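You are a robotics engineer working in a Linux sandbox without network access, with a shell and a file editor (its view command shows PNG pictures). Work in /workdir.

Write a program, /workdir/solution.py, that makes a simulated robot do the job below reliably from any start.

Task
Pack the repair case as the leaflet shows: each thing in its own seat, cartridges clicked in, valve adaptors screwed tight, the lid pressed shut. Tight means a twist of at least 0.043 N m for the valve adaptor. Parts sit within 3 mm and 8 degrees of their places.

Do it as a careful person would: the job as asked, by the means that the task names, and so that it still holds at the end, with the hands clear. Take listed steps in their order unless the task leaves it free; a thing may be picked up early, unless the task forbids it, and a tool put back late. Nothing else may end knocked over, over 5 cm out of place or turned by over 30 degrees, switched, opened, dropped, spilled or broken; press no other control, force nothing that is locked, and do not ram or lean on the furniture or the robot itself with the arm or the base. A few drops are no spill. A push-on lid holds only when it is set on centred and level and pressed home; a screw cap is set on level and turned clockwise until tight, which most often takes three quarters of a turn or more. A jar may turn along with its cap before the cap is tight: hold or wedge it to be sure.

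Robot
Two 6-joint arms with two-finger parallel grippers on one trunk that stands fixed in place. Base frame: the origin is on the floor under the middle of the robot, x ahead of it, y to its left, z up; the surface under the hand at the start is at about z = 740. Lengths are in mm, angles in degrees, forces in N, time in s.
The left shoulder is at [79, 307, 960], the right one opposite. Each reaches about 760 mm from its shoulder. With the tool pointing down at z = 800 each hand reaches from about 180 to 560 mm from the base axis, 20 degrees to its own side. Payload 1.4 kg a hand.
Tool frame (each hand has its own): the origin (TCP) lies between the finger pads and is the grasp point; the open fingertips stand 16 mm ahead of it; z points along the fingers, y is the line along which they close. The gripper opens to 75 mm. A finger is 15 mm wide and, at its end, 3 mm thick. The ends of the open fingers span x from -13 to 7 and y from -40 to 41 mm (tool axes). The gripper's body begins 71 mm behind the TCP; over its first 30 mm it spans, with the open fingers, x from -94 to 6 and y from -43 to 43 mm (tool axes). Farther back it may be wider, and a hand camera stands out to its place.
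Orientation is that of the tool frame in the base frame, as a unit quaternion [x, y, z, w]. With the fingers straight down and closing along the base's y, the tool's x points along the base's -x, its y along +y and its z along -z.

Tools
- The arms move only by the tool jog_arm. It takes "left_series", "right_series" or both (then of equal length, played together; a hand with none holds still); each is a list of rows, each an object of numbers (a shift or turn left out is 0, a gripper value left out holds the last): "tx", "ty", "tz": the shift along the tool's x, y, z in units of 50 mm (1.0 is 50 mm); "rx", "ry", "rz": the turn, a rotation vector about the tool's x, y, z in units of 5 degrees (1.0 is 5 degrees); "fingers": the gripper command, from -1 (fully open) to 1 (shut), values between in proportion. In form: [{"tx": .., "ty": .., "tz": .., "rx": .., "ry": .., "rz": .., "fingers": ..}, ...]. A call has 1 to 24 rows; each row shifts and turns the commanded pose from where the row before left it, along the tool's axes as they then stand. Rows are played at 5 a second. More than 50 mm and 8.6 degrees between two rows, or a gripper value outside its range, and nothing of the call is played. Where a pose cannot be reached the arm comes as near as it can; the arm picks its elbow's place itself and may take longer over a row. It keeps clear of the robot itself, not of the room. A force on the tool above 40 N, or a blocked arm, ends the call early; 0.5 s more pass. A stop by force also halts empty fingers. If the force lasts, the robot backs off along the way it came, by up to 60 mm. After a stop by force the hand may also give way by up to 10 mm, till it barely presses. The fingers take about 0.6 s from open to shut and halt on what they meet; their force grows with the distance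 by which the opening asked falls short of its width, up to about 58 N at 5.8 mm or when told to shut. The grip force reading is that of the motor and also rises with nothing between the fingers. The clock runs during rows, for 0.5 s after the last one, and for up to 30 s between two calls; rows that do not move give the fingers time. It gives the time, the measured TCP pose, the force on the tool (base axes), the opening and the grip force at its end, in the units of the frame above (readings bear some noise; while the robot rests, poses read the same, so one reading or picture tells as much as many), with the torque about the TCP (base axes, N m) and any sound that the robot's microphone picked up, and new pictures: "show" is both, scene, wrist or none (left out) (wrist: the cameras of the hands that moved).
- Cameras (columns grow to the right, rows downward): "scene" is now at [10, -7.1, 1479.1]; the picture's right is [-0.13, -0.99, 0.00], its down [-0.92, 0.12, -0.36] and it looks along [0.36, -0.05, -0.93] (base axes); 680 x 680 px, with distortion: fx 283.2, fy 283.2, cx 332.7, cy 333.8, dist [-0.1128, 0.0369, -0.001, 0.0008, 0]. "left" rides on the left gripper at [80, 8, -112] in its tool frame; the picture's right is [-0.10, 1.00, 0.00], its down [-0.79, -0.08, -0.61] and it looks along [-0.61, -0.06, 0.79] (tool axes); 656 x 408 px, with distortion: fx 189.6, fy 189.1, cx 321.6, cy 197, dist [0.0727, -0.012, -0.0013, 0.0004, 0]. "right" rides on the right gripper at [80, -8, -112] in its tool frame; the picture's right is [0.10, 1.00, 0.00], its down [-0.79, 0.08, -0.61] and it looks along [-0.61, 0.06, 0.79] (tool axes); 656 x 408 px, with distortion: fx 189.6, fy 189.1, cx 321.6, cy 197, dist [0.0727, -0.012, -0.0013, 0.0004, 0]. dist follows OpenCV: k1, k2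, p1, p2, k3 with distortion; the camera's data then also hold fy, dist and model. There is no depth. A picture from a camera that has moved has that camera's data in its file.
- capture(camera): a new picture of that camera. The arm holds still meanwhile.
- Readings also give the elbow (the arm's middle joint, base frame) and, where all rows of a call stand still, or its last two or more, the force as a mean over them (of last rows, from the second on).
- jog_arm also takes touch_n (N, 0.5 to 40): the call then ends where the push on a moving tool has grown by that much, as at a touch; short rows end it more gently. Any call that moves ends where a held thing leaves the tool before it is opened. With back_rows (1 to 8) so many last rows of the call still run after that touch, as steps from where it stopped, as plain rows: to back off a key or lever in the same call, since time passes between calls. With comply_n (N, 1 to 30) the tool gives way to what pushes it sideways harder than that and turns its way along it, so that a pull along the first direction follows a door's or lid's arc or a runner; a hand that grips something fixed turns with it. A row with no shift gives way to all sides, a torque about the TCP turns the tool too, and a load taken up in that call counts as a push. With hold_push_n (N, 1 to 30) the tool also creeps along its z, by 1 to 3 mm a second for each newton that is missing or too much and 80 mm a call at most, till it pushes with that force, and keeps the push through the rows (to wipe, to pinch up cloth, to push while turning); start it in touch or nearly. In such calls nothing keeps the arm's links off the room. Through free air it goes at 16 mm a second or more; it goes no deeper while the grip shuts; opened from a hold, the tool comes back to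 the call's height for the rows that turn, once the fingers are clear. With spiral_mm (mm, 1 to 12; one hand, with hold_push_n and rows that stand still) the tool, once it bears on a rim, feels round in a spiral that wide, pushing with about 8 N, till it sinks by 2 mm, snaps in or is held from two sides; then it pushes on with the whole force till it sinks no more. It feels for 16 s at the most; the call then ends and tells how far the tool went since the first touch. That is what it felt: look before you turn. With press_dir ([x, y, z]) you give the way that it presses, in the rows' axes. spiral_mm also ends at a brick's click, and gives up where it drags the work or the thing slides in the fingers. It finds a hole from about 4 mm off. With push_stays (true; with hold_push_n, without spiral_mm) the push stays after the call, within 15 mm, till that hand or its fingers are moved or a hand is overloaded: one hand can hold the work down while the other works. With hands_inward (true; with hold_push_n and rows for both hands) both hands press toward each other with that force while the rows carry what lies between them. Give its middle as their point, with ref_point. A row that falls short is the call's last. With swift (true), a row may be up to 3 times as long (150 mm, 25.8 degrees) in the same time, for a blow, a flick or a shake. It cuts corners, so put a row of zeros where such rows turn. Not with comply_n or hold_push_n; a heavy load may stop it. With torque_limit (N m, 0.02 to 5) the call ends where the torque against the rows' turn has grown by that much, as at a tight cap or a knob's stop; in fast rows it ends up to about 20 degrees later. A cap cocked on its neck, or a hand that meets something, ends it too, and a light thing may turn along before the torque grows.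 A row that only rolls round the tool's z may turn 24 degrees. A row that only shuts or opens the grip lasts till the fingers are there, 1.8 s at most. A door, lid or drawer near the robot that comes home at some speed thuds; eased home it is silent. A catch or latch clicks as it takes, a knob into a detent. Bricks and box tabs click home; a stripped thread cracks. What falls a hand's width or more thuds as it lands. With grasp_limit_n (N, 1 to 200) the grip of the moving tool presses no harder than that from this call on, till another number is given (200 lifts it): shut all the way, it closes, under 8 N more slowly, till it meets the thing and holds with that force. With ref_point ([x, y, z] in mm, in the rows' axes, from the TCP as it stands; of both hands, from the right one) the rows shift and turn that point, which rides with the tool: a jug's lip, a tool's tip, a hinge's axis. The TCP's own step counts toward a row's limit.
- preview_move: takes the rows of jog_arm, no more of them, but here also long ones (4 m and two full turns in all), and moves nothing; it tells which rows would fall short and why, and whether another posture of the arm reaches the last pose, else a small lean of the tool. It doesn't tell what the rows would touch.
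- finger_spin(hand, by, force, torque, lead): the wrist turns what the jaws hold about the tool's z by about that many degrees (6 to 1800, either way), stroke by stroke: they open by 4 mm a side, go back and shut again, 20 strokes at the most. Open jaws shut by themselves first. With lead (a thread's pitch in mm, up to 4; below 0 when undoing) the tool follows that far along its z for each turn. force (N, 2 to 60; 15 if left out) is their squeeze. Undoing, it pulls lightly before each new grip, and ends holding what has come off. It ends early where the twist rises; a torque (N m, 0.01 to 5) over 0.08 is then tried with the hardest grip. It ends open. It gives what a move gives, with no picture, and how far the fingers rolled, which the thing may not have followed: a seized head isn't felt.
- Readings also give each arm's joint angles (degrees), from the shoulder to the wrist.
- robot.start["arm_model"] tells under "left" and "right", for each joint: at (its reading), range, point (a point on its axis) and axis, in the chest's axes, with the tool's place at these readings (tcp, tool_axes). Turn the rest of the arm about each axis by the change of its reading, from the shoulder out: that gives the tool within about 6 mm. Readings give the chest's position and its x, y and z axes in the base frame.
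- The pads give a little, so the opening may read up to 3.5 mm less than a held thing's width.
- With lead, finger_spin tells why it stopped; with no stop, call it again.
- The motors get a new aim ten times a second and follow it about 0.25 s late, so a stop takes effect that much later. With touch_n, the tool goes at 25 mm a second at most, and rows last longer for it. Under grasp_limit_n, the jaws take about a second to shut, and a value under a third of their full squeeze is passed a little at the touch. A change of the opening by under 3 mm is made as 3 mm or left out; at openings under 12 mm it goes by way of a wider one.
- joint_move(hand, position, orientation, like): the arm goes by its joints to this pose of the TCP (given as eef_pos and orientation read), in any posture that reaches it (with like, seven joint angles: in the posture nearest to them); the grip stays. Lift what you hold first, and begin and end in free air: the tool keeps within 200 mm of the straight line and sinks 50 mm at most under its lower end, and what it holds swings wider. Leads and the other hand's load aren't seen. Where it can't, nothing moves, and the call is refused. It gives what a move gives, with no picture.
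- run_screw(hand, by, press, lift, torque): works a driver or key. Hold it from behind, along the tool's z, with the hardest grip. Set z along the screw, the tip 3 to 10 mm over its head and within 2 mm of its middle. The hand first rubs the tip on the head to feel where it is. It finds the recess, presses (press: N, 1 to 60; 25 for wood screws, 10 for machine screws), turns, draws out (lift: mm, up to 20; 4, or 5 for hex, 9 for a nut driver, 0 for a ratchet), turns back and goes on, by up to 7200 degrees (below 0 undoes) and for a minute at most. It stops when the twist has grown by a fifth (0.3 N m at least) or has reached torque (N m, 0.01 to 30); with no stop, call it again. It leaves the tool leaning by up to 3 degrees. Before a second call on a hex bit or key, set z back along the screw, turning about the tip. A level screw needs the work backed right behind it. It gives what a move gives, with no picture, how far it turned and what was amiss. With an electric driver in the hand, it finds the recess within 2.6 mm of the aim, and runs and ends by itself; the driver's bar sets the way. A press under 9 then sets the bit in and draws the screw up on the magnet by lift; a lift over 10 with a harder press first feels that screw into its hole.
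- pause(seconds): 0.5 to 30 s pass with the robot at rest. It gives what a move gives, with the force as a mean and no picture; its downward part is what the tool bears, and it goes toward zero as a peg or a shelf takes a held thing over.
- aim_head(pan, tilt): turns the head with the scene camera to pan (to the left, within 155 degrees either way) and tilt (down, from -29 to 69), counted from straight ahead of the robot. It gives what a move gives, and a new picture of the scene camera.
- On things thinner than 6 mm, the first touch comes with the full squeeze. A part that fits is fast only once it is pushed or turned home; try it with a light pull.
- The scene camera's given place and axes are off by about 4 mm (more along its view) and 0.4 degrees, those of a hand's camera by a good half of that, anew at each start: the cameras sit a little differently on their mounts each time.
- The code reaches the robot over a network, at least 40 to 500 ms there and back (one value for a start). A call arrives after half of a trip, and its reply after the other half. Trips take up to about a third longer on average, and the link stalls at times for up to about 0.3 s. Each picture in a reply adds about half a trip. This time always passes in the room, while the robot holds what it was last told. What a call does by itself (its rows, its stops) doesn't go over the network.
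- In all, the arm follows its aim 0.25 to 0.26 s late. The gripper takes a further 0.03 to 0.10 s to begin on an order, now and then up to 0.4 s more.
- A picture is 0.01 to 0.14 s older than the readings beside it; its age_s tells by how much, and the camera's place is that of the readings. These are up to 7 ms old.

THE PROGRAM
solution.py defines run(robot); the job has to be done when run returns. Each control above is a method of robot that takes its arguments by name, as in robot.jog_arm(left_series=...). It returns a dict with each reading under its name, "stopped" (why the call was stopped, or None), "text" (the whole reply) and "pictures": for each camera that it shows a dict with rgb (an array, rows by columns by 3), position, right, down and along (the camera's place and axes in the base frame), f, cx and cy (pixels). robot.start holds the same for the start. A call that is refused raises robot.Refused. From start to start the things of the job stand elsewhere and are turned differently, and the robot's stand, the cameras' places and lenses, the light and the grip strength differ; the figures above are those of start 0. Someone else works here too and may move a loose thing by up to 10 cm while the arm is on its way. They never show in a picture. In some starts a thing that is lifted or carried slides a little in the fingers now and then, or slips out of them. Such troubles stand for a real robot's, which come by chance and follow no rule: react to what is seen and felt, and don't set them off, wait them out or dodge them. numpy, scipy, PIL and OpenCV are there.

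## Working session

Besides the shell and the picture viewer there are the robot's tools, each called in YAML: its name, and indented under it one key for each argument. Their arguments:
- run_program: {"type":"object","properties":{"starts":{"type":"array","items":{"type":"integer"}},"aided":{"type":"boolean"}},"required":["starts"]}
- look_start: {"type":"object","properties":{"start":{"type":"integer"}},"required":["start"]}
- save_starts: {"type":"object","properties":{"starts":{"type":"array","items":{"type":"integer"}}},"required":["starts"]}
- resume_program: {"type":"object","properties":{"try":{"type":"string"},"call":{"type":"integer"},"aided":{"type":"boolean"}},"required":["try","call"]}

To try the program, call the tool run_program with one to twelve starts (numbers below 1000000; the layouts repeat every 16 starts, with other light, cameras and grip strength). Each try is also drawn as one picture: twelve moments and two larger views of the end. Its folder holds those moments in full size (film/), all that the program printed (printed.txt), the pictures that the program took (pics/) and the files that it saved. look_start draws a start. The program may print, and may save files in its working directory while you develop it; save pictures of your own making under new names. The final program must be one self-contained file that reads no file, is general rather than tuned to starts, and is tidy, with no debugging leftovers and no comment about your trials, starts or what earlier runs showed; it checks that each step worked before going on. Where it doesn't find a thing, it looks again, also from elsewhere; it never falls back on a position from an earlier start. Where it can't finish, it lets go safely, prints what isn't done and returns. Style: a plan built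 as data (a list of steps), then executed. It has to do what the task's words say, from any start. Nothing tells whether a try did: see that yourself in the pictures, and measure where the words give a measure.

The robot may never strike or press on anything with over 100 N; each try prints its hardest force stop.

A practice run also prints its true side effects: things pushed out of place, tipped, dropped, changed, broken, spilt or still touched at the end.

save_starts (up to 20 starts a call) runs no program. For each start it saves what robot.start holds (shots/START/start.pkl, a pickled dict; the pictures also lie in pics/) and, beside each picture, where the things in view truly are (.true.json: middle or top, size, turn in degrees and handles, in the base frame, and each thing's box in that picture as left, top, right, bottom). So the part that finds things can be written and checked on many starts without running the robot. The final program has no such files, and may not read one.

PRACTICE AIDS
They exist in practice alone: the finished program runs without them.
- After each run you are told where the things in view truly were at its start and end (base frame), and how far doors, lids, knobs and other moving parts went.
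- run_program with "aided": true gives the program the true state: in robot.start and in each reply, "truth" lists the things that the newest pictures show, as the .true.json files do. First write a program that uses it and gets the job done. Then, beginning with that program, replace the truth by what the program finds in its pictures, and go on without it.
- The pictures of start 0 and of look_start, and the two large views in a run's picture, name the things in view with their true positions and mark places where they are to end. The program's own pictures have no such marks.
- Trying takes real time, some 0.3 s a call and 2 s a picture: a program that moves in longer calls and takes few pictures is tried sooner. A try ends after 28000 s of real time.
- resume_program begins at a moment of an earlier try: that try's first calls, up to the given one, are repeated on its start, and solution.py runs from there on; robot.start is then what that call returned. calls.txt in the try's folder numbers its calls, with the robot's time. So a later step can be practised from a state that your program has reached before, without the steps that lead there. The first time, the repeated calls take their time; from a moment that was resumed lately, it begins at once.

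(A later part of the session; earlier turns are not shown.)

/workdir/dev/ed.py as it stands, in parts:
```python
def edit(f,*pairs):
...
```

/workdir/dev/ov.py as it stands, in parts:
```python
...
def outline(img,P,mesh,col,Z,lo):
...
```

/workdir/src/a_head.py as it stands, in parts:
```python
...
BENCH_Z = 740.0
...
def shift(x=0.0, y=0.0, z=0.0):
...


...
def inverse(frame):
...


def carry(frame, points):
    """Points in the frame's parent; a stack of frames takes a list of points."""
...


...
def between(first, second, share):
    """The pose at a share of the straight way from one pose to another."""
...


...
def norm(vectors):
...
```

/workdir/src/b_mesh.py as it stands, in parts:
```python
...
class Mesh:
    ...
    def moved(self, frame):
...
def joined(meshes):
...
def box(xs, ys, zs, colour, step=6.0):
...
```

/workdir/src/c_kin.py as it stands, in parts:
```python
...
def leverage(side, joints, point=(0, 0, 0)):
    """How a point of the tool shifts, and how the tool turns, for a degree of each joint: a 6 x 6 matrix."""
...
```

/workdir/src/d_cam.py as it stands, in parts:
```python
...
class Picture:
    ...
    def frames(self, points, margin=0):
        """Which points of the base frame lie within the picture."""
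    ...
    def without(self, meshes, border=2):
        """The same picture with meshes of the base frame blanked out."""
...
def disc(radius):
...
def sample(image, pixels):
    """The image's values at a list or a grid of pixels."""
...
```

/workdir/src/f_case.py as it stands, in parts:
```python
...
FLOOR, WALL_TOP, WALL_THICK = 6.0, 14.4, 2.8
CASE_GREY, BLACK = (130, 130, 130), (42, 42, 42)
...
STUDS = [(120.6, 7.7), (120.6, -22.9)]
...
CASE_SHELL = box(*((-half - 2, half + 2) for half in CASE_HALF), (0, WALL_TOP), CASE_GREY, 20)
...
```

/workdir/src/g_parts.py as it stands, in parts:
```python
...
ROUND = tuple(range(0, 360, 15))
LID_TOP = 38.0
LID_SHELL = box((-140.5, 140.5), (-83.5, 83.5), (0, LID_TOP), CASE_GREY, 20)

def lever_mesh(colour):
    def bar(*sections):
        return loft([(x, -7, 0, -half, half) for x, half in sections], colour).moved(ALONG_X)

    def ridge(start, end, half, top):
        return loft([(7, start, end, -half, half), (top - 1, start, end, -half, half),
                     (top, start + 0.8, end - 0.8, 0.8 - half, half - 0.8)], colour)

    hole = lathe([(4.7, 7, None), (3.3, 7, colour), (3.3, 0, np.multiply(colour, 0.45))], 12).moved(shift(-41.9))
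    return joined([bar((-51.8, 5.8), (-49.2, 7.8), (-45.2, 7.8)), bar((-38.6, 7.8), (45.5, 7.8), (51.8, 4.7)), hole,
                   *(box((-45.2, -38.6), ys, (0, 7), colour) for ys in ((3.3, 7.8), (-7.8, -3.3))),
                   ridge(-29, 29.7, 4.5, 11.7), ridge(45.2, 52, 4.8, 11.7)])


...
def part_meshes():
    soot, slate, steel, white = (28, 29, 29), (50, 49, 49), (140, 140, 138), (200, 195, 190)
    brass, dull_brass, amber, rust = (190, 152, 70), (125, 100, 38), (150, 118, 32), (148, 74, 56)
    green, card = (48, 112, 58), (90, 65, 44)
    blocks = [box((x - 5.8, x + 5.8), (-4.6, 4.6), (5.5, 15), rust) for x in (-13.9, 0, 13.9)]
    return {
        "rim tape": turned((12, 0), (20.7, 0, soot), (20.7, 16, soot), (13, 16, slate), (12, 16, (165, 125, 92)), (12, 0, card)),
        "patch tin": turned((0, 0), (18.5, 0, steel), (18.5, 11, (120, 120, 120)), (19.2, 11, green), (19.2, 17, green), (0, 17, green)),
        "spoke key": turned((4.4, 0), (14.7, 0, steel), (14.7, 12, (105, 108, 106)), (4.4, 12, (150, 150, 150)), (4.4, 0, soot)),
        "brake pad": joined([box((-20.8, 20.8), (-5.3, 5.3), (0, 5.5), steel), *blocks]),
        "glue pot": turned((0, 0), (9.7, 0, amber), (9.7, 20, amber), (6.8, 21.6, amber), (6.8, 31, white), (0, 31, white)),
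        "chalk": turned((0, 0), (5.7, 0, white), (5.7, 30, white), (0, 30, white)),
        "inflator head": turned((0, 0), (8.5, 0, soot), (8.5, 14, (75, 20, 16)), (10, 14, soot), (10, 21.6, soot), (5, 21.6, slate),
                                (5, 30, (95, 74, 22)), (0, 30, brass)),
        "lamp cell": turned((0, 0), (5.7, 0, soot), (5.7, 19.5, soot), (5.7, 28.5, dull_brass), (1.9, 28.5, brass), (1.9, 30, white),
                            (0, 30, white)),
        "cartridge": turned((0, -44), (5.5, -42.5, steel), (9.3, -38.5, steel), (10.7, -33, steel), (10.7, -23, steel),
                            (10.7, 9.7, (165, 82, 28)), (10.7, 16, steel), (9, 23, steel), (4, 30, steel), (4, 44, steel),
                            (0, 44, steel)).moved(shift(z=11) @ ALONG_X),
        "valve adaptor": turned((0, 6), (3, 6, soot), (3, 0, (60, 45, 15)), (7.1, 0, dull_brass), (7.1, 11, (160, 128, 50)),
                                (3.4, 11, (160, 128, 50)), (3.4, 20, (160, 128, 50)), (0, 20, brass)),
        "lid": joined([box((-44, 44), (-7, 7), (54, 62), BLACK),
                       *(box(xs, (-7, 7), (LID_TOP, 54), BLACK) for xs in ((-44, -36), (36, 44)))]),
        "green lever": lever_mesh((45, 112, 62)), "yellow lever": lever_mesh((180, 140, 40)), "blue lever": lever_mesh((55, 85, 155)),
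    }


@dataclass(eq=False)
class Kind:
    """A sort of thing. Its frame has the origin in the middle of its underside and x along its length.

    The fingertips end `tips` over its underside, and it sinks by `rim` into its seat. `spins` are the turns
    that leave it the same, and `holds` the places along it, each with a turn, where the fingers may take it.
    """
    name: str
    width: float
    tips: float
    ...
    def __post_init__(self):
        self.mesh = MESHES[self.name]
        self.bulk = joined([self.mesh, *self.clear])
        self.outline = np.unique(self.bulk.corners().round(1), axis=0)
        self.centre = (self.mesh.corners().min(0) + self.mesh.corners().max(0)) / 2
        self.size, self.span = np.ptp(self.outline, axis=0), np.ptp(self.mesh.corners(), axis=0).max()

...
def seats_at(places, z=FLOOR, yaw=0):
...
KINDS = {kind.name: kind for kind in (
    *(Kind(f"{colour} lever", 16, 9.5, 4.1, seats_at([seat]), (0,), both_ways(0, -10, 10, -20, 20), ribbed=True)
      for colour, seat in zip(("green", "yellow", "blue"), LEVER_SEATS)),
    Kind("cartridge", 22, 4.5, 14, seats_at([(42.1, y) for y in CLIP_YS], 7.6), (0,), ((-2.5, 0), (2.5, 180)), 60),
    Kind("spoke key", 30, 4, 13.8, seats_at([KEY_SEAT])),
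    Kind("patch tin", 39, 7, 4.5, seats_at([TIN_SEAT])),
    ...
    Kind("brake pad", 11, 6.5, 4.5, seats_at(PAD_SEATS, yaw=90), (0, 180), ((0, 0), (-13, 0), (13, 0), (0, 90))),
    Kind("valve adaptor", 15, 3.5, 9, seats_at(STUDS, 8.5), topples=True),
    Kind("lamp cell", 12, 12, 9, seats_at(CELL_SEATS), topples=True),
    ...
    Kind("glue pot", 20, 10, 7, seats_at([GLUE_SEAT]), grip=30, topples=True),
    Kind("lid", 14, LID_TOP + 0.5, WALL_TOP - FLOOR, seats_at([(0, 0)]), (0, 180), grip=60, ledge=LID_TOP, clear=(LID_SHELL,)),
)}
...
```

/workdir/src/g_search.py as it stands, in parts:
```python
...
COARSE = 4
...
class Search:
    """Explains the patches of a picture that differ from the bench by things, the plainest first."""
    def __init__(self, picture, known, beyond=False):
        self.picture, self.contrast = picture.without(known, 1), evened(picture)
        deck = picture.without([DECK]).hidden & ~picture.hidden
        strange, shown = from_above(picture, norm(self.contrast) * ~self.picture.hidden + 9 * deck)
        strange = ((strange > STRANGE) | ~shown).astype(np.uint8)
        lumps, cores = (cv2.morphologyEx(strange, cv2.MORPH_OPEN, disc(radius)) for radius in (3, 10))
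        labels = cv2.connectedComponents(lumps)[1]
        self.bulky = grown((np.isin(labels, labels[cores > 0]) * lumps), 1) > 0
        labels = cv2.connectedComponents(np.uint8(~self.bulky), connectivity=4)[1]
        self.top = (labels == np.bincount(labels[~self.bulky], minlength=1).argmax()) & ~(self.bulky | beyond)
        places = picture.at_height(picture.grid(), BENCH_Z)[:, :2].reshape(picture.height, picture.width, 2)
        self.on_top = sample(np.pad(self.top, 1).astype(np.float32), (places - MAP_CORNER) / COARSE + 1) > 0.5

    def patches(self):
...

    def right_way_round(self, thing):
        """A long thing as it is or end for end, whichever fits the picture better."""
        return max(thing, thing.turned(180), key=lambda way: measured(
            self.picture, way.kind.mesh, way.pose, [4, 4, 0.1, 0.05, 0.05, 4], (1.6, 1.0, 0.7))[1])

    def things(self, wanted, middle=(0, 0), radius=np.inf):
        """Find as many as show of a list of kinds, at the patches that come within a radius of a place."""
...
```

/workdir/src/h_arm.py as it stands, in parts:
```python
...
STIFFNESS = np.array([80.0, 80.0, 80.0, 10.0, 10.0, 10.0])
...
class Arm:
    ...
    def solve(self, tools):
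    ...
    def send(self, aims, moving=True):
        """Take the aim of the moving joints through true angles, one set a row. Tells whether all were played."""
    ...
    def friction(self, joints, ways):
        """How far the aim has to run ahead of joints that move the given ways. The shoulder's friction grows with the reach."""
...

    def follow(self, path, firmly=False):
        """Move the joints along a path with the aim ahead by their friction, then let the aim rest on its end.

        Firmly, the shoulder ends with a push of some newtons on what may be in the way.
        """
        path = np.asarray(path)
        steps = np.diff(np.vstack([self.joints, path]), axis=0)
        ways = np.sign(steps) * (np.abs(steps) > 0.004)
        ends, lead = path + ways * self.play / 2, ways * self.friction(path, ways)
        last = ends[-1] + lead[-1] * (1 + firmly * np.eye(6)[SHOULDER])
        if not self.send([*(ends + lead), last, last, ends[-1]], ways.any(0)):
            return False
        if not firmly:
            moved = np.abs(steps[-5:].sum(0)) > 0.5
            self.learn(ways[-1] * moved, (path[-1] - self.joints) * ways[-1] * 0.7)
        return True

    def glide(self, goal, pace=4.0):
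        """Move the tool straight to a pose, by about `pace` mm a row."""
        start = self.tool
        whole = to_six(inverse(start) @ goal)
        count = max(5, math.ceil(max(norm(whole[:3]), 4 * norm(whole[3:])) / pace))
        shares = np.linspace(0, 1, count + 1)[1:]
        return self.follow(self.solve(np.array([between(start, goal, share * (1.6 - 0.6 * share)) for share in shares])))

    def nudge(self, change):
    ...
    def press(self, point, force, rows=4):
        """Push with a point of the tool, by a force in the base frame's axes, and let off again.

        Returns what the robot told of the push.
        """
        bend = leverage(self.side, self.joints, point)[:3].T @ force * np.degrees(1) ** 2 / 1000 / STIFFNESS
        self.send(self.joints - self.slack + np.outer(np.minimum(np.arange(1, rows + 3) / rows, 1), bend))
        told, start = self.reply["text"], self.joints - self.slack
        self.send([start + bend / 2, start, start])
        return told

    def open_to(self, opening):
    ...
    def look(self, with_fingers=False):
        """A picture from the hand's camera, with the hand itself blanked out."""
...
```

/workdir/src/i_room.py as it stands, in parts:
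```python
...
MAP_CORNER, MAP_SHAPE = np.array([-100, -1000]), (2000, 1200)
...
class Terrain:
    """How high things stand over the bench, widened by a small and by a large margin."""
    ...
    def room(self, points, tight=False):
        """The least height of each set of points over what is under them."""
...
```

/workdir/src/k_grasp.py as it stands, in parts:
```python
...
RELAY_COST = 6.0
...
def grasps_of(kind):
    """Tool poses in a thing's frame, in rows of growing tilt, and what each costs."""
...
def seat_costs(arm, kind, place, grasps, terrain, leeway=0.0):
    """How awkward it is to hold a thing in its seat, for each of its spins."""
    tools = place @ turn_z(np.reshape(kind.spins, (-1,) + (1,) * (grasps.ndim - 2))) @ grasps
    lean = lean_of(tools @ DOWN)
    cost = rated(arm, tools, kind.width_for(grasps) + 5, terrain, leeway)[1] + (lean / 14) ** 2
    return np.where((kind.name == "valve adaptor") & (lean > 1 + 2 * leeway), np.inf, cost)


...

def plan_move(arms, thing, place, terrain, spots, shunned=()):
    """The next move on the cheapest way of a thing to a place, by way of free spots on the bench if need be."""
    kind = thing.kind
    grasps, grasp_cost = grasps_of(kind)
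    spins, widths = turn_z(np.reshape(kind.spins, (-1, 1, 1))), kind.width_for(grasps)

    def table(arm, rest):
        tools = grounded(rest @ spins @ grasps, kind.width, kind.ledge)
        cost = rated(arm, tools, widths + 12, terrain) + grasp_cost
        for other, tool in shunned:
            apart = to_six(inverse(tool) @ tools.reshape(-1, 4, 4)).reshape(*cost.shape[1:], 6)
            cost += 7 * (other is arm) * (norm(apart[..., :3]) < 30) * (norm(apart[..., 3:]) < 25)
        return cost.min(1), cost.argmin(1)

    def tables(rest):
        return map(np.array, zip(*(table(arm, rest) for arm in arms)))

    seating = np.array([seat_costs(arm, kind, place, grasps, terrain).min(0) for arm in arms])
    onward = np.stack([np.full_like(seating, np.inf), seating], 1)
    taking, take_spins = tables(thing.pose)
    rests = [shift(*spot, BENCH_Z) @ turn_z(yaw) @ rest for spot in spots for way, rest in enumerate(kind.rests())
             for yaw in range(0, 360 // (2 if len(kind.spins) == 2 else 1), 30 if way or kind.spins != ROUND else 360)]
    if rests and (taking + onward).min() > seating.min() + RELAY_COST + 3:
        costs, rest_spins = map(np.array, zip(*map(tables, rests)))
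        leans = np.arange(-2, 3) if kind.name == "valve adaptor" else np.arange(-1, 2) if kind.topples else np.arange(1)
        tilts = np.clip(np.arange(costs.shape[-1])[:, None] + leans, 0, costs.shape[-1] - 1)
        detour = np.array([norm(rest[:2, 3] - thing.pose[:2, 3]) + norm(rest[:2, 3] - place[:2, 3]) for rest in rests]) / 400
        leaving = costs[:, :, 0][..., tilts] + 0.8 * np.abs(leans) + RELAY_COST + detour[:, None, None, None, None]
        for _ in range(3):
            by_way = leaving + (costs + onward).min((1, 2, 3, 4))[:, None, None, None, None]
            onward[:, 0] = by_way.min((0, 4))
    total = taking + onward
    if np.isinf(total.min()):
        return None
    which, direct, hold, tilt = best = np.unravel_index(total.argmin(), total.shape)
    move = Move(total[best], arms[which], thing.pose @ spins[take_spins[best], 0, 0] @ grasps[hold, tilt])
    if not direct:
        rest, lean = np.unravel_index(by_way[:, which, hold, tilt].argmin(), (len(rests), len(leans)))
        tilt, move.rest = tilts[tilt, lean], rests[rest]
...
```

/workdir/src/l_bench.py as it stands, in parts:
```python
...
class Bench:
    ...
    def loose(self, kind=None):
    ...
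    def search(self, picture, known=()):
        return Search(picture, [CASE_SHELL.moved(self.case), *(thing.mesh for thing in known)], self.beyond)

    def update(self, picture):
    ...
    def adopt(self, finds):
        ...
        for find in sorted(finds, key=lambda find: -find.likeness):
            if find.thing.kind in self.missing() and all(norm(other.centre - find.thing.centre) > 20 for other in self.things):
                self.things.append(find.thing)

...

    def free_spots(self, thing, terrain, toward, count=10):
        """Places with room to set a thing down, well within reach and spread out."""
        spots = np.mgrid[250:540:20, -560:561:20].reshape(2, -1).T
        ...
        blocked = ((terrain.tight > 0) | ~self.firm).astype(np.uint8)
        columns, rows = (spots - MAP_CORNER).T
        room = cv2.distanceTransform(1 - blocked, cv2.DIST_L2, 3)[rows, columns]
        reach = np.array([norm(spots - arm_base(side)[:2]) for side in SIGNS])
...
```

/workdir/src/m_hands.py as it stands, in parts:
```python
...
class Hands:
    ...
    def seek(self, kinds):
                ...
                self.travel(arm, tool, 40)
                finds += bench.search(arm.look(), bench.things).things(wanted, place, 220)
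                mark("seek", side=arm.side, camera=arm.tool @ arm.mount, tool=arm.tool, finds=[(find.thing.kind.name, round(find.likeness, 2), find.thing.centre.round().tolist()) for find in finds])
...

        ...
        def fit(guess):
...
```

```bash
cd /workdir/dev; cat > tmp.py <<'E'
from ed import edit
edit('g_parts.py',
 (('LID_TOP = 38.0','\n\ndef lever_mesh'),'''LID_TOP, LID_SEAT_Z = 39.5, 1.2
LID_SHELL = box((-148, 148), (-91, 91), (0, LID_TOP), CASE_GREY, 20)
'''),
 (('        "lid": joined','        "green lever"'),'''        "lid": joined([box((-45.4, 45.4), (-7, 7), (15.7, 22.4), BLACK),
                       *(box(xs, (-6.6, 6.6), (0, 15.7), BLACK) for xs in ((-45.4, -34.7), (34.7, 45.4)))]).moved(shift(z=LID_TOP)),
'''),
 ('15, 3.5, 9, seats_at(STUDS, 8.5)','15, 3.5, 4.7, seats_at(STUDS, 12.8)'),
 ('WALL_TOP - FLOOR, seats_at([(0, 0)]), (0, 180), grip=60, ledge=LID_TOP, clear=(LID_SHELL,)),',
  'WALL_TOP - LID_SEAT_Z, seats_at([(0, 0)], LID_SEAT_Z), (0, 180), grip=60,\n         ledge=LID_TOP, clear=(LID_SHELL,)),'),
 (')}\n\n\n@dataclass(eq=False)\nclass Thing:\n    kind: Kind\n    pose: np.ndarray\n    seat: np.ndarray = None\n',
  ')}\nADAPTOR, LID = KINDS["valve adaptor"], KINDS["lid"]\n\n\n@dataclass(eq=False)\nclass Thing:\n    """One of the things. Once it is packed, `seat` is its pose in the case."""\n    kind: Kind\n    pose: np.ndarray\n    seat: np.ndarray = None\n'),
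)
edit('g_search.py',
 ('''        self.on_top = sample(np.pad(self.top, 1).astype(np.float32), (places - MAP_CORNER) / COARSE + 1) > 0.5
''','''        whole_top = cv2.morphologyEx(np.uint8(self.top), cv2.MORPH_CLOSE, disc(8)) & ~(beyond | (cores > 0))
        self.on_top = sample(np.pad(whole_top, 1).astype(np.float32), (places - MAP_CORNER) / COARSE + 1) > 0.5
'''),
 ('''    def right_way_round(''','''    def pass_over(self, things):
        """Blank out known things where they show, which may be a little off where they are thought."""
        shown = [self.fit(thing, thing.kind.mesh, 10).thing for thing in things if self.picture.frames(thing.centre, -20)]
        self.picture = self.picture.without([thing.mesh for thing in shown], 4)
        return self

    def right_way_round('''),
)
edit('h_arm.py',
 ('''    def follow(self, path, firmly=False):
        """Move the joints along a path with the aim ahead by their friction, then let the aim rest on its end.

        Firmly, the shoulder ends with a push of some newtons on what may be in the way.
        """''','''    def bend(self, joints, point, force):
        """How far the aim has to lie beyond the joints for a point of the tool to push with a force, in the base frame's axes."""
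        return leverage(self.side, joints, point)[:3].T @ force * np.degrees(1) ** 2 / 1000 / STIFFNESS

    def follow(self, path, firmly=False, bends=0.0):
        """Move the joints along a path with the aim ahead by their friction, then let the aim rest on its end.

        Firmly, the shoulder ends with a push of some newtons on what may be in the way.
        """'''),
 ('ways * self.friction(path, ways)\n','ways * self.friction(path, ways) + bends\n'),
 ('        if not firmly:\n','        if not firmly and not np.any(bends):\n'),
 ('''    def glide(self, goal, pace=4.0):
        """Move the tool straight to a pose, by about `pace` mm a row."""''','''    def glide(self, goal, pace=4.0, bearing=None):
        """Move the tool straight to a pose, by about `pace` mm a row, if need be bearing on something with a point and a force."""'''),
 ('''        return self.follow(self.solve(np.array([between(start, goal, share * (1.6 - 0.6 * share)) for share in shares])))
''','''        path = self.solve(np.array([between(start, goal, share * (1.6 - 0.6 * share)) for share in shares]))
        return self.follow(path, bends=np.array([self.bend(joints, *bearing) for joints in path]) if bearing else 0.0)
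'''),
 (('        """Push with a point of the tool, by a force in','        self.send(self.joints - self.slack + np.outer'),'''        """Push down with a point of the tool and let off again. Tells whether something snapped."""
        bend = self.bend(self.joints, point, [0, 0, -force])
'''),
 ('''        return told
''','''        return "snap" in told or "click" in told
'''),
)
edit('k_grasp.py',
 ('''    return np.where((kind.name == "valve adaptor") & (lean > 1 + 2 * leeway), np.inf, cost)
''','''    return np.where((kind is ADAPTOR) & (lean > 1 + 2 * leeway), np.inf, cost)


def seating_costs(arms, kind, place, terrain):
    """How awkward each grasp is for each arm at a seat."""
    return np.array([seat_costs(arm, kind, place, grasps_of(kind)[0], terrain).min(0) for arm in arms])
'''),
 ('''def plan_move(arms, thing, place, terrain, spots, shunned=()):
    """The next move on the cheapest way of a thing to a place, by way of free spots on the bench if need be."""''',
  '''def plan_move(arms, thing, place, seating, terrain, spots, shunned=(), aside=False):
    """The next move on the cheapest way of a thing to its seat, by way of free spots if need be or if it is to go aside."""'''),
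 ('''    seating = np.array([seat_costs(arm, kind, place, grasps, terrain).min(0) for arm in arms])
''',''),
 ('if rests and (taking + onward).min() > seating.min() + RELAY_COST + 3:','if rests and (aside or (taking + onward).min() > seating.min() + RELAY_COST + 3):'),
 ('if kind.name == "valve adaptor" else np.arange(-1','if kind is ADAPTOR else np.arange(-1'),
 ('''    total = taking + onward
''','''    total = taking + onward + np.reshape([0, np.inf if aside else 0], (2, 1, 1))
'''),
)
edit('l_bench.py',
 ('''        return Search(picture, [CASE_SHELL.moved(self.case), *(thing.mesh for thing in known)], self.beyond)
''','''        packed = [thing.mesh for thing in self.things if thing.seat is not None]
        return Search(picture, [CASE_SHELL.moved(self.case), *packed], self.beyond).pass_over(known)
'''),
 ('norm(other.centre - find.thing.centre) > 20','norm(other.centre - find.thing.centre) > 24'),
 ('''    def free_spots(self, thing, terrain, toward, count=10):
        """Places with room to set a thing down, well within reach and spread out."""''','''    def in_the_way(self, points):
        """The loose things that come near some points."""
        return [thing for thing in self.loose() if Terrain(0 * self.fixtures, [thing.bulk], BENCH_Z - 99).room(points).min() < 6]

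    def free_spots(self, thing, terrain, toward, kept_free=(), count=10):
        """Places with room to set a thing down, well within reach and spread out."""'''),
)
edit('l_bench.py',
 ('''        return [thing for thing in self.loose() if Terrain(0 * self.fixtures, [thing.bulk], BENCH_Z - 99).room(points).min() < 6]
''','''        def meets(thing):
            return (np.abs(carry(inverse(thing.pose), points) - thing.kind.middle) < thing.kind.size / 2 + 12).all(-1).any()

        return list(filter(meets, self.loose()))
'''),
 ('''        columns, rows = (spots - MAP_CORNER).T
''','''        for point in kept_free:
            cv2.circle(blocked, (point[:2] - MAP_CORNER).astype(int).tolist(), 8, 1, -1)
        columns, rows = (spots - MAP_CORNER).T
'''),
)
edit('g_parts.py',
 ('''        self.size, self.span =''','''        self.middle = (self.outline.min(0) + self.outline.max(0)) / 2
        self.size, self.span ='''))
edit('m_hands.py',('bench.search(arm.look(), bench.things)','bench.search(arm.look(), bench.loose())'))
E
python3 tmp.py; cat t3.py lay.py s1.py | cut -c1-230
```

```text
from env import *
globals().update(load_src())
from heads import heads
import time
NM={'rim tape':'rim tape','patch tin':'patch tin','round spoke key':'spoke key','brake pad':'brake pad','marking chalk':'chalk','glue pot':'glue pot','inflator head':'inflator head','lamp cell':'lamp cell','gas cartridge':'cartrid
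class R: start=pickle.load(open('../shots/0/start.pkl','rb'))
arms=[Arm(R,s) for s in SIGNS]
fix=np.zeros(MAP_SHAPE,np.uint8); stamp(fix,DECK,MAP_CORNER,base=BENCH_Z)
from lay import layouts
for s,T in layouts().items():
    c=[t for t in T if t[0]=='repair case'][0]; case=shift(*c[1][:2],740)@turn_z(c[3]); th=[]
    for n,p,sz,yaw,tilt in T:
        if n in NM: k=KINDS[NM[n]]; th.append(Thing(k,shift(p[0],p[1],740)@turn_z(yaw+90*('pad' in n))@k.rests()[-1 if 'adaptor' in n else 0]))
    out=[]; t0=time.time(); order=list(KINDS); lv=iter(order[:3])
    for t in th:
        if 'lever' in t.kind.name: t.kind=KINDS[next(lv)]
    if not any('adaptor' in t.kind.name for t in th): th.append(Thing(KINDS['valve adaptor'],shift(330,-420,740)))
    th.sort(key=lambda t:order.index(t.kind.name)); used={}
    for t in th:
        i=used[t.kind]=used.get(t.kind,-1)+1; place=case@t.kind.seats[i]
        ter=Terrain(fix,[CASE_MESH.moved(case)]+[o.mesh for o in th if o is not t])
        sp=[(x,y) for x in(300,380,460) for y in(-300,-100,0,100,300) if ter.room(np.array([[x+a,y+b,741] for a in(-30,0,30) for b in(-30,0,30)]))>0]
        m=plan_move(arms,t,place,ter,sp); out.append(t.kind.name.split()[-1][:4]+':'+('X(%d,%d)'%tuple(t.pose[:2,3]) if m is None else f"{m.arm.side[0]}{m.cost:.0f}/{lean_of(m.take@DOWN):.0f}/{m.arm.solve(m.take)[2]:.0f}"+'*'*(m.l
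    print(s,c[1][:2],round(time.time()-t0),' '.join(out))
import re,numpy as np,cv2
def layouts():
    out={}
    for l in open('/workdir/truths.txt'):
        if l.startswith('start'): cur=out.setdefault(int(l.split()[1]),[]); continue
        m=re.match(r'\s*(.*?) (\[.*?\]) (\[.*?\]) (\S+) (\S+)',l); cur.append((m[1],eval(m[2]),eval(m[3]),float(m[4]),m[5]))
    return out
if __name__=='__main__':
    ims=[]; k=.27
    def px(x,y): return (int((750-y)*k),int((900-x)*k))
    for s,T in layouts().items():
        im=np.full((int(850*k),int(1500*k),3),255,'u1')
        for y in(300,-300):
            for r,c in((500,(0,200,0)),(617,(0,160,255))): cv2.circle(im,px(60,y),int(r*k),c,1)
        cv2.line(im,px(150,430),px(150,-430),(0,0,0),2)
        for n,p,sz,yaw,tilt in T:
            c,sn=np.cos(np.radians(yaw)),np.sin(np.radians(yaw))
            P=np.array([px(p[0]+c*a*sz[0]/2-sn*b*sz[1]/2,p[1]+sn*a*sz[0]/2+c*b*sz[1]/2) for a,b in((1,1),(1,-1),(-1,-1),(-1,1))])
            col=(0,0,255) if 'adaptor' in n else (255,0,0) if 'lid' in n else (0,120,0) if 'cartr' in n else (60,60,60)
            if max(sz)>200: cv2.polylines(im,[P],True,col,1); cv2.line(im,px(*p[:2]),px(p[0]+c*100,p[1]+sn*100),col,1)
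            else: cv2.fillPoly(im,[P],col)
        cv2.putText(im,str(s),(3,14),0,.5,(0,0,0)); cv2.rectangle(im,(0,0),im.shape[1::-1],(0,0,0)); ims.append(im)
    cv2.imwrite('../v/lay.png',np.vstack([np.hstack(ims[i:i+4]) for i in range(0,16,4)]))
    import pickle
    from PIL import Image
    M=Image.new('RGB',(4*450,4*300))
    for s in range(16):
        r=pickle.load(open(f'../shots/{s}/start.pkl','rb')); M.paste(Image.fromarray(r['pictures']['scene']['rgb'][60:460,40:640]).resize((450,300),Image.LANCZOS),(s%4*450,s//4*300))
    M.save('../v/lay2.png')
from heads import *
import numpy as np, time, cv2
globals().update(load_src())
NM={'rim tape':'rim tape','patch tin':'patch tin','round spoke key':'spoke key','brake pad':'brake pad','marking chalk':'chalk','glue pot':'glue pot','inflator head':'inflator head','lamp cell':'lamp cell','gas cartridge':'cartrid
from lay import layouts
LAY=layouts(); out={}; ims=[]
for s,(d,T) in enumerate(heads()):
    if len(sys.argv)>1 and str(s) not in sys.argv: continue
    t0=time.time(); P=Picture(d).without([m.moved(parking(a)) for a in SIGNS for m in (PALM,fingers_mesh(75))],7); B=Bench(); MARKS.clear(); B.survey(P); B.update(P)
    F=B.things; out[s]=(B.case,B.fixtures,B.firm,[(f.kind.name,f.pose) for f in F]); B.things=F
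    S=Search(P,[CASE_SHELL.moved(B.case)]); im=P.rgb.copy(); im[~S.on_top]*=.45; [im.__setitem__((p[:,1],p[:,0]),(255,0,255)) for p in S.patches()]; [cv2.putText(im,f.kind.name.split()[-1][:3],tuple(map(int,P.pixels(carry(inverse(
    TT=[(NM[n],np.array(p),yaw) for n,p,sz,yaw,tilt in LAY[s] if n in NM]; txt=[]
    for f,(_,m) in zip(F,MARKS):
        lk=m['likeness']; c=f.centre; j=min(range(len(TT)),key=lambda j:norm(TT[j][1][:2]-c[:2])); dist=norm(TT[j][1][:2]-c[:2]); nm=f.kind.name
        if nm=='lid' or ('adaptor' in nm and dist>25):
            if lk<.88 or not(f.lying or nm=='lid'): txt.append(f"{nm[-4:]}({c[0]:.0f},{c[1]:.0f}{'' if f.lying or nm=='lid' else ' UP'}) {lk:.2f}")
            continue
        ok=TT[j][0] in nm and dist<25; dy=0 if f.kind.spins==ROUND else wrapped(yaw_of(f.pose)-TT[j][2]-90*('pad' in nm),360/len(f.kind.spins))
        if not ok: txt.append(f"WRONG {nm} as {TT[j][0]} d={dist:.0f} {lk:.2f}")
        elif abs(dy)>8 or lk<0.82 or (f.lying and 'adap' not in nm): txt.append(f"{nm} dy={dy:.0f} lean={lean_of(f.pose):.0f} {lk:.2f}")
        if ok: TT.pop(j)
        if not TT: TT=[('none',np.array([0,0,0]),0)]
    print(s,len(F),f'{time.time()-t0:.0f}s',' | '.join(txt),'MISS',[(t[0],t[1][:2]) for t in TT if t[0]!='none'])
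if len(out)==16: pickle.dump(out,open('found.pkl','wb'))
montage(ims,3,'../v/a.png')
```

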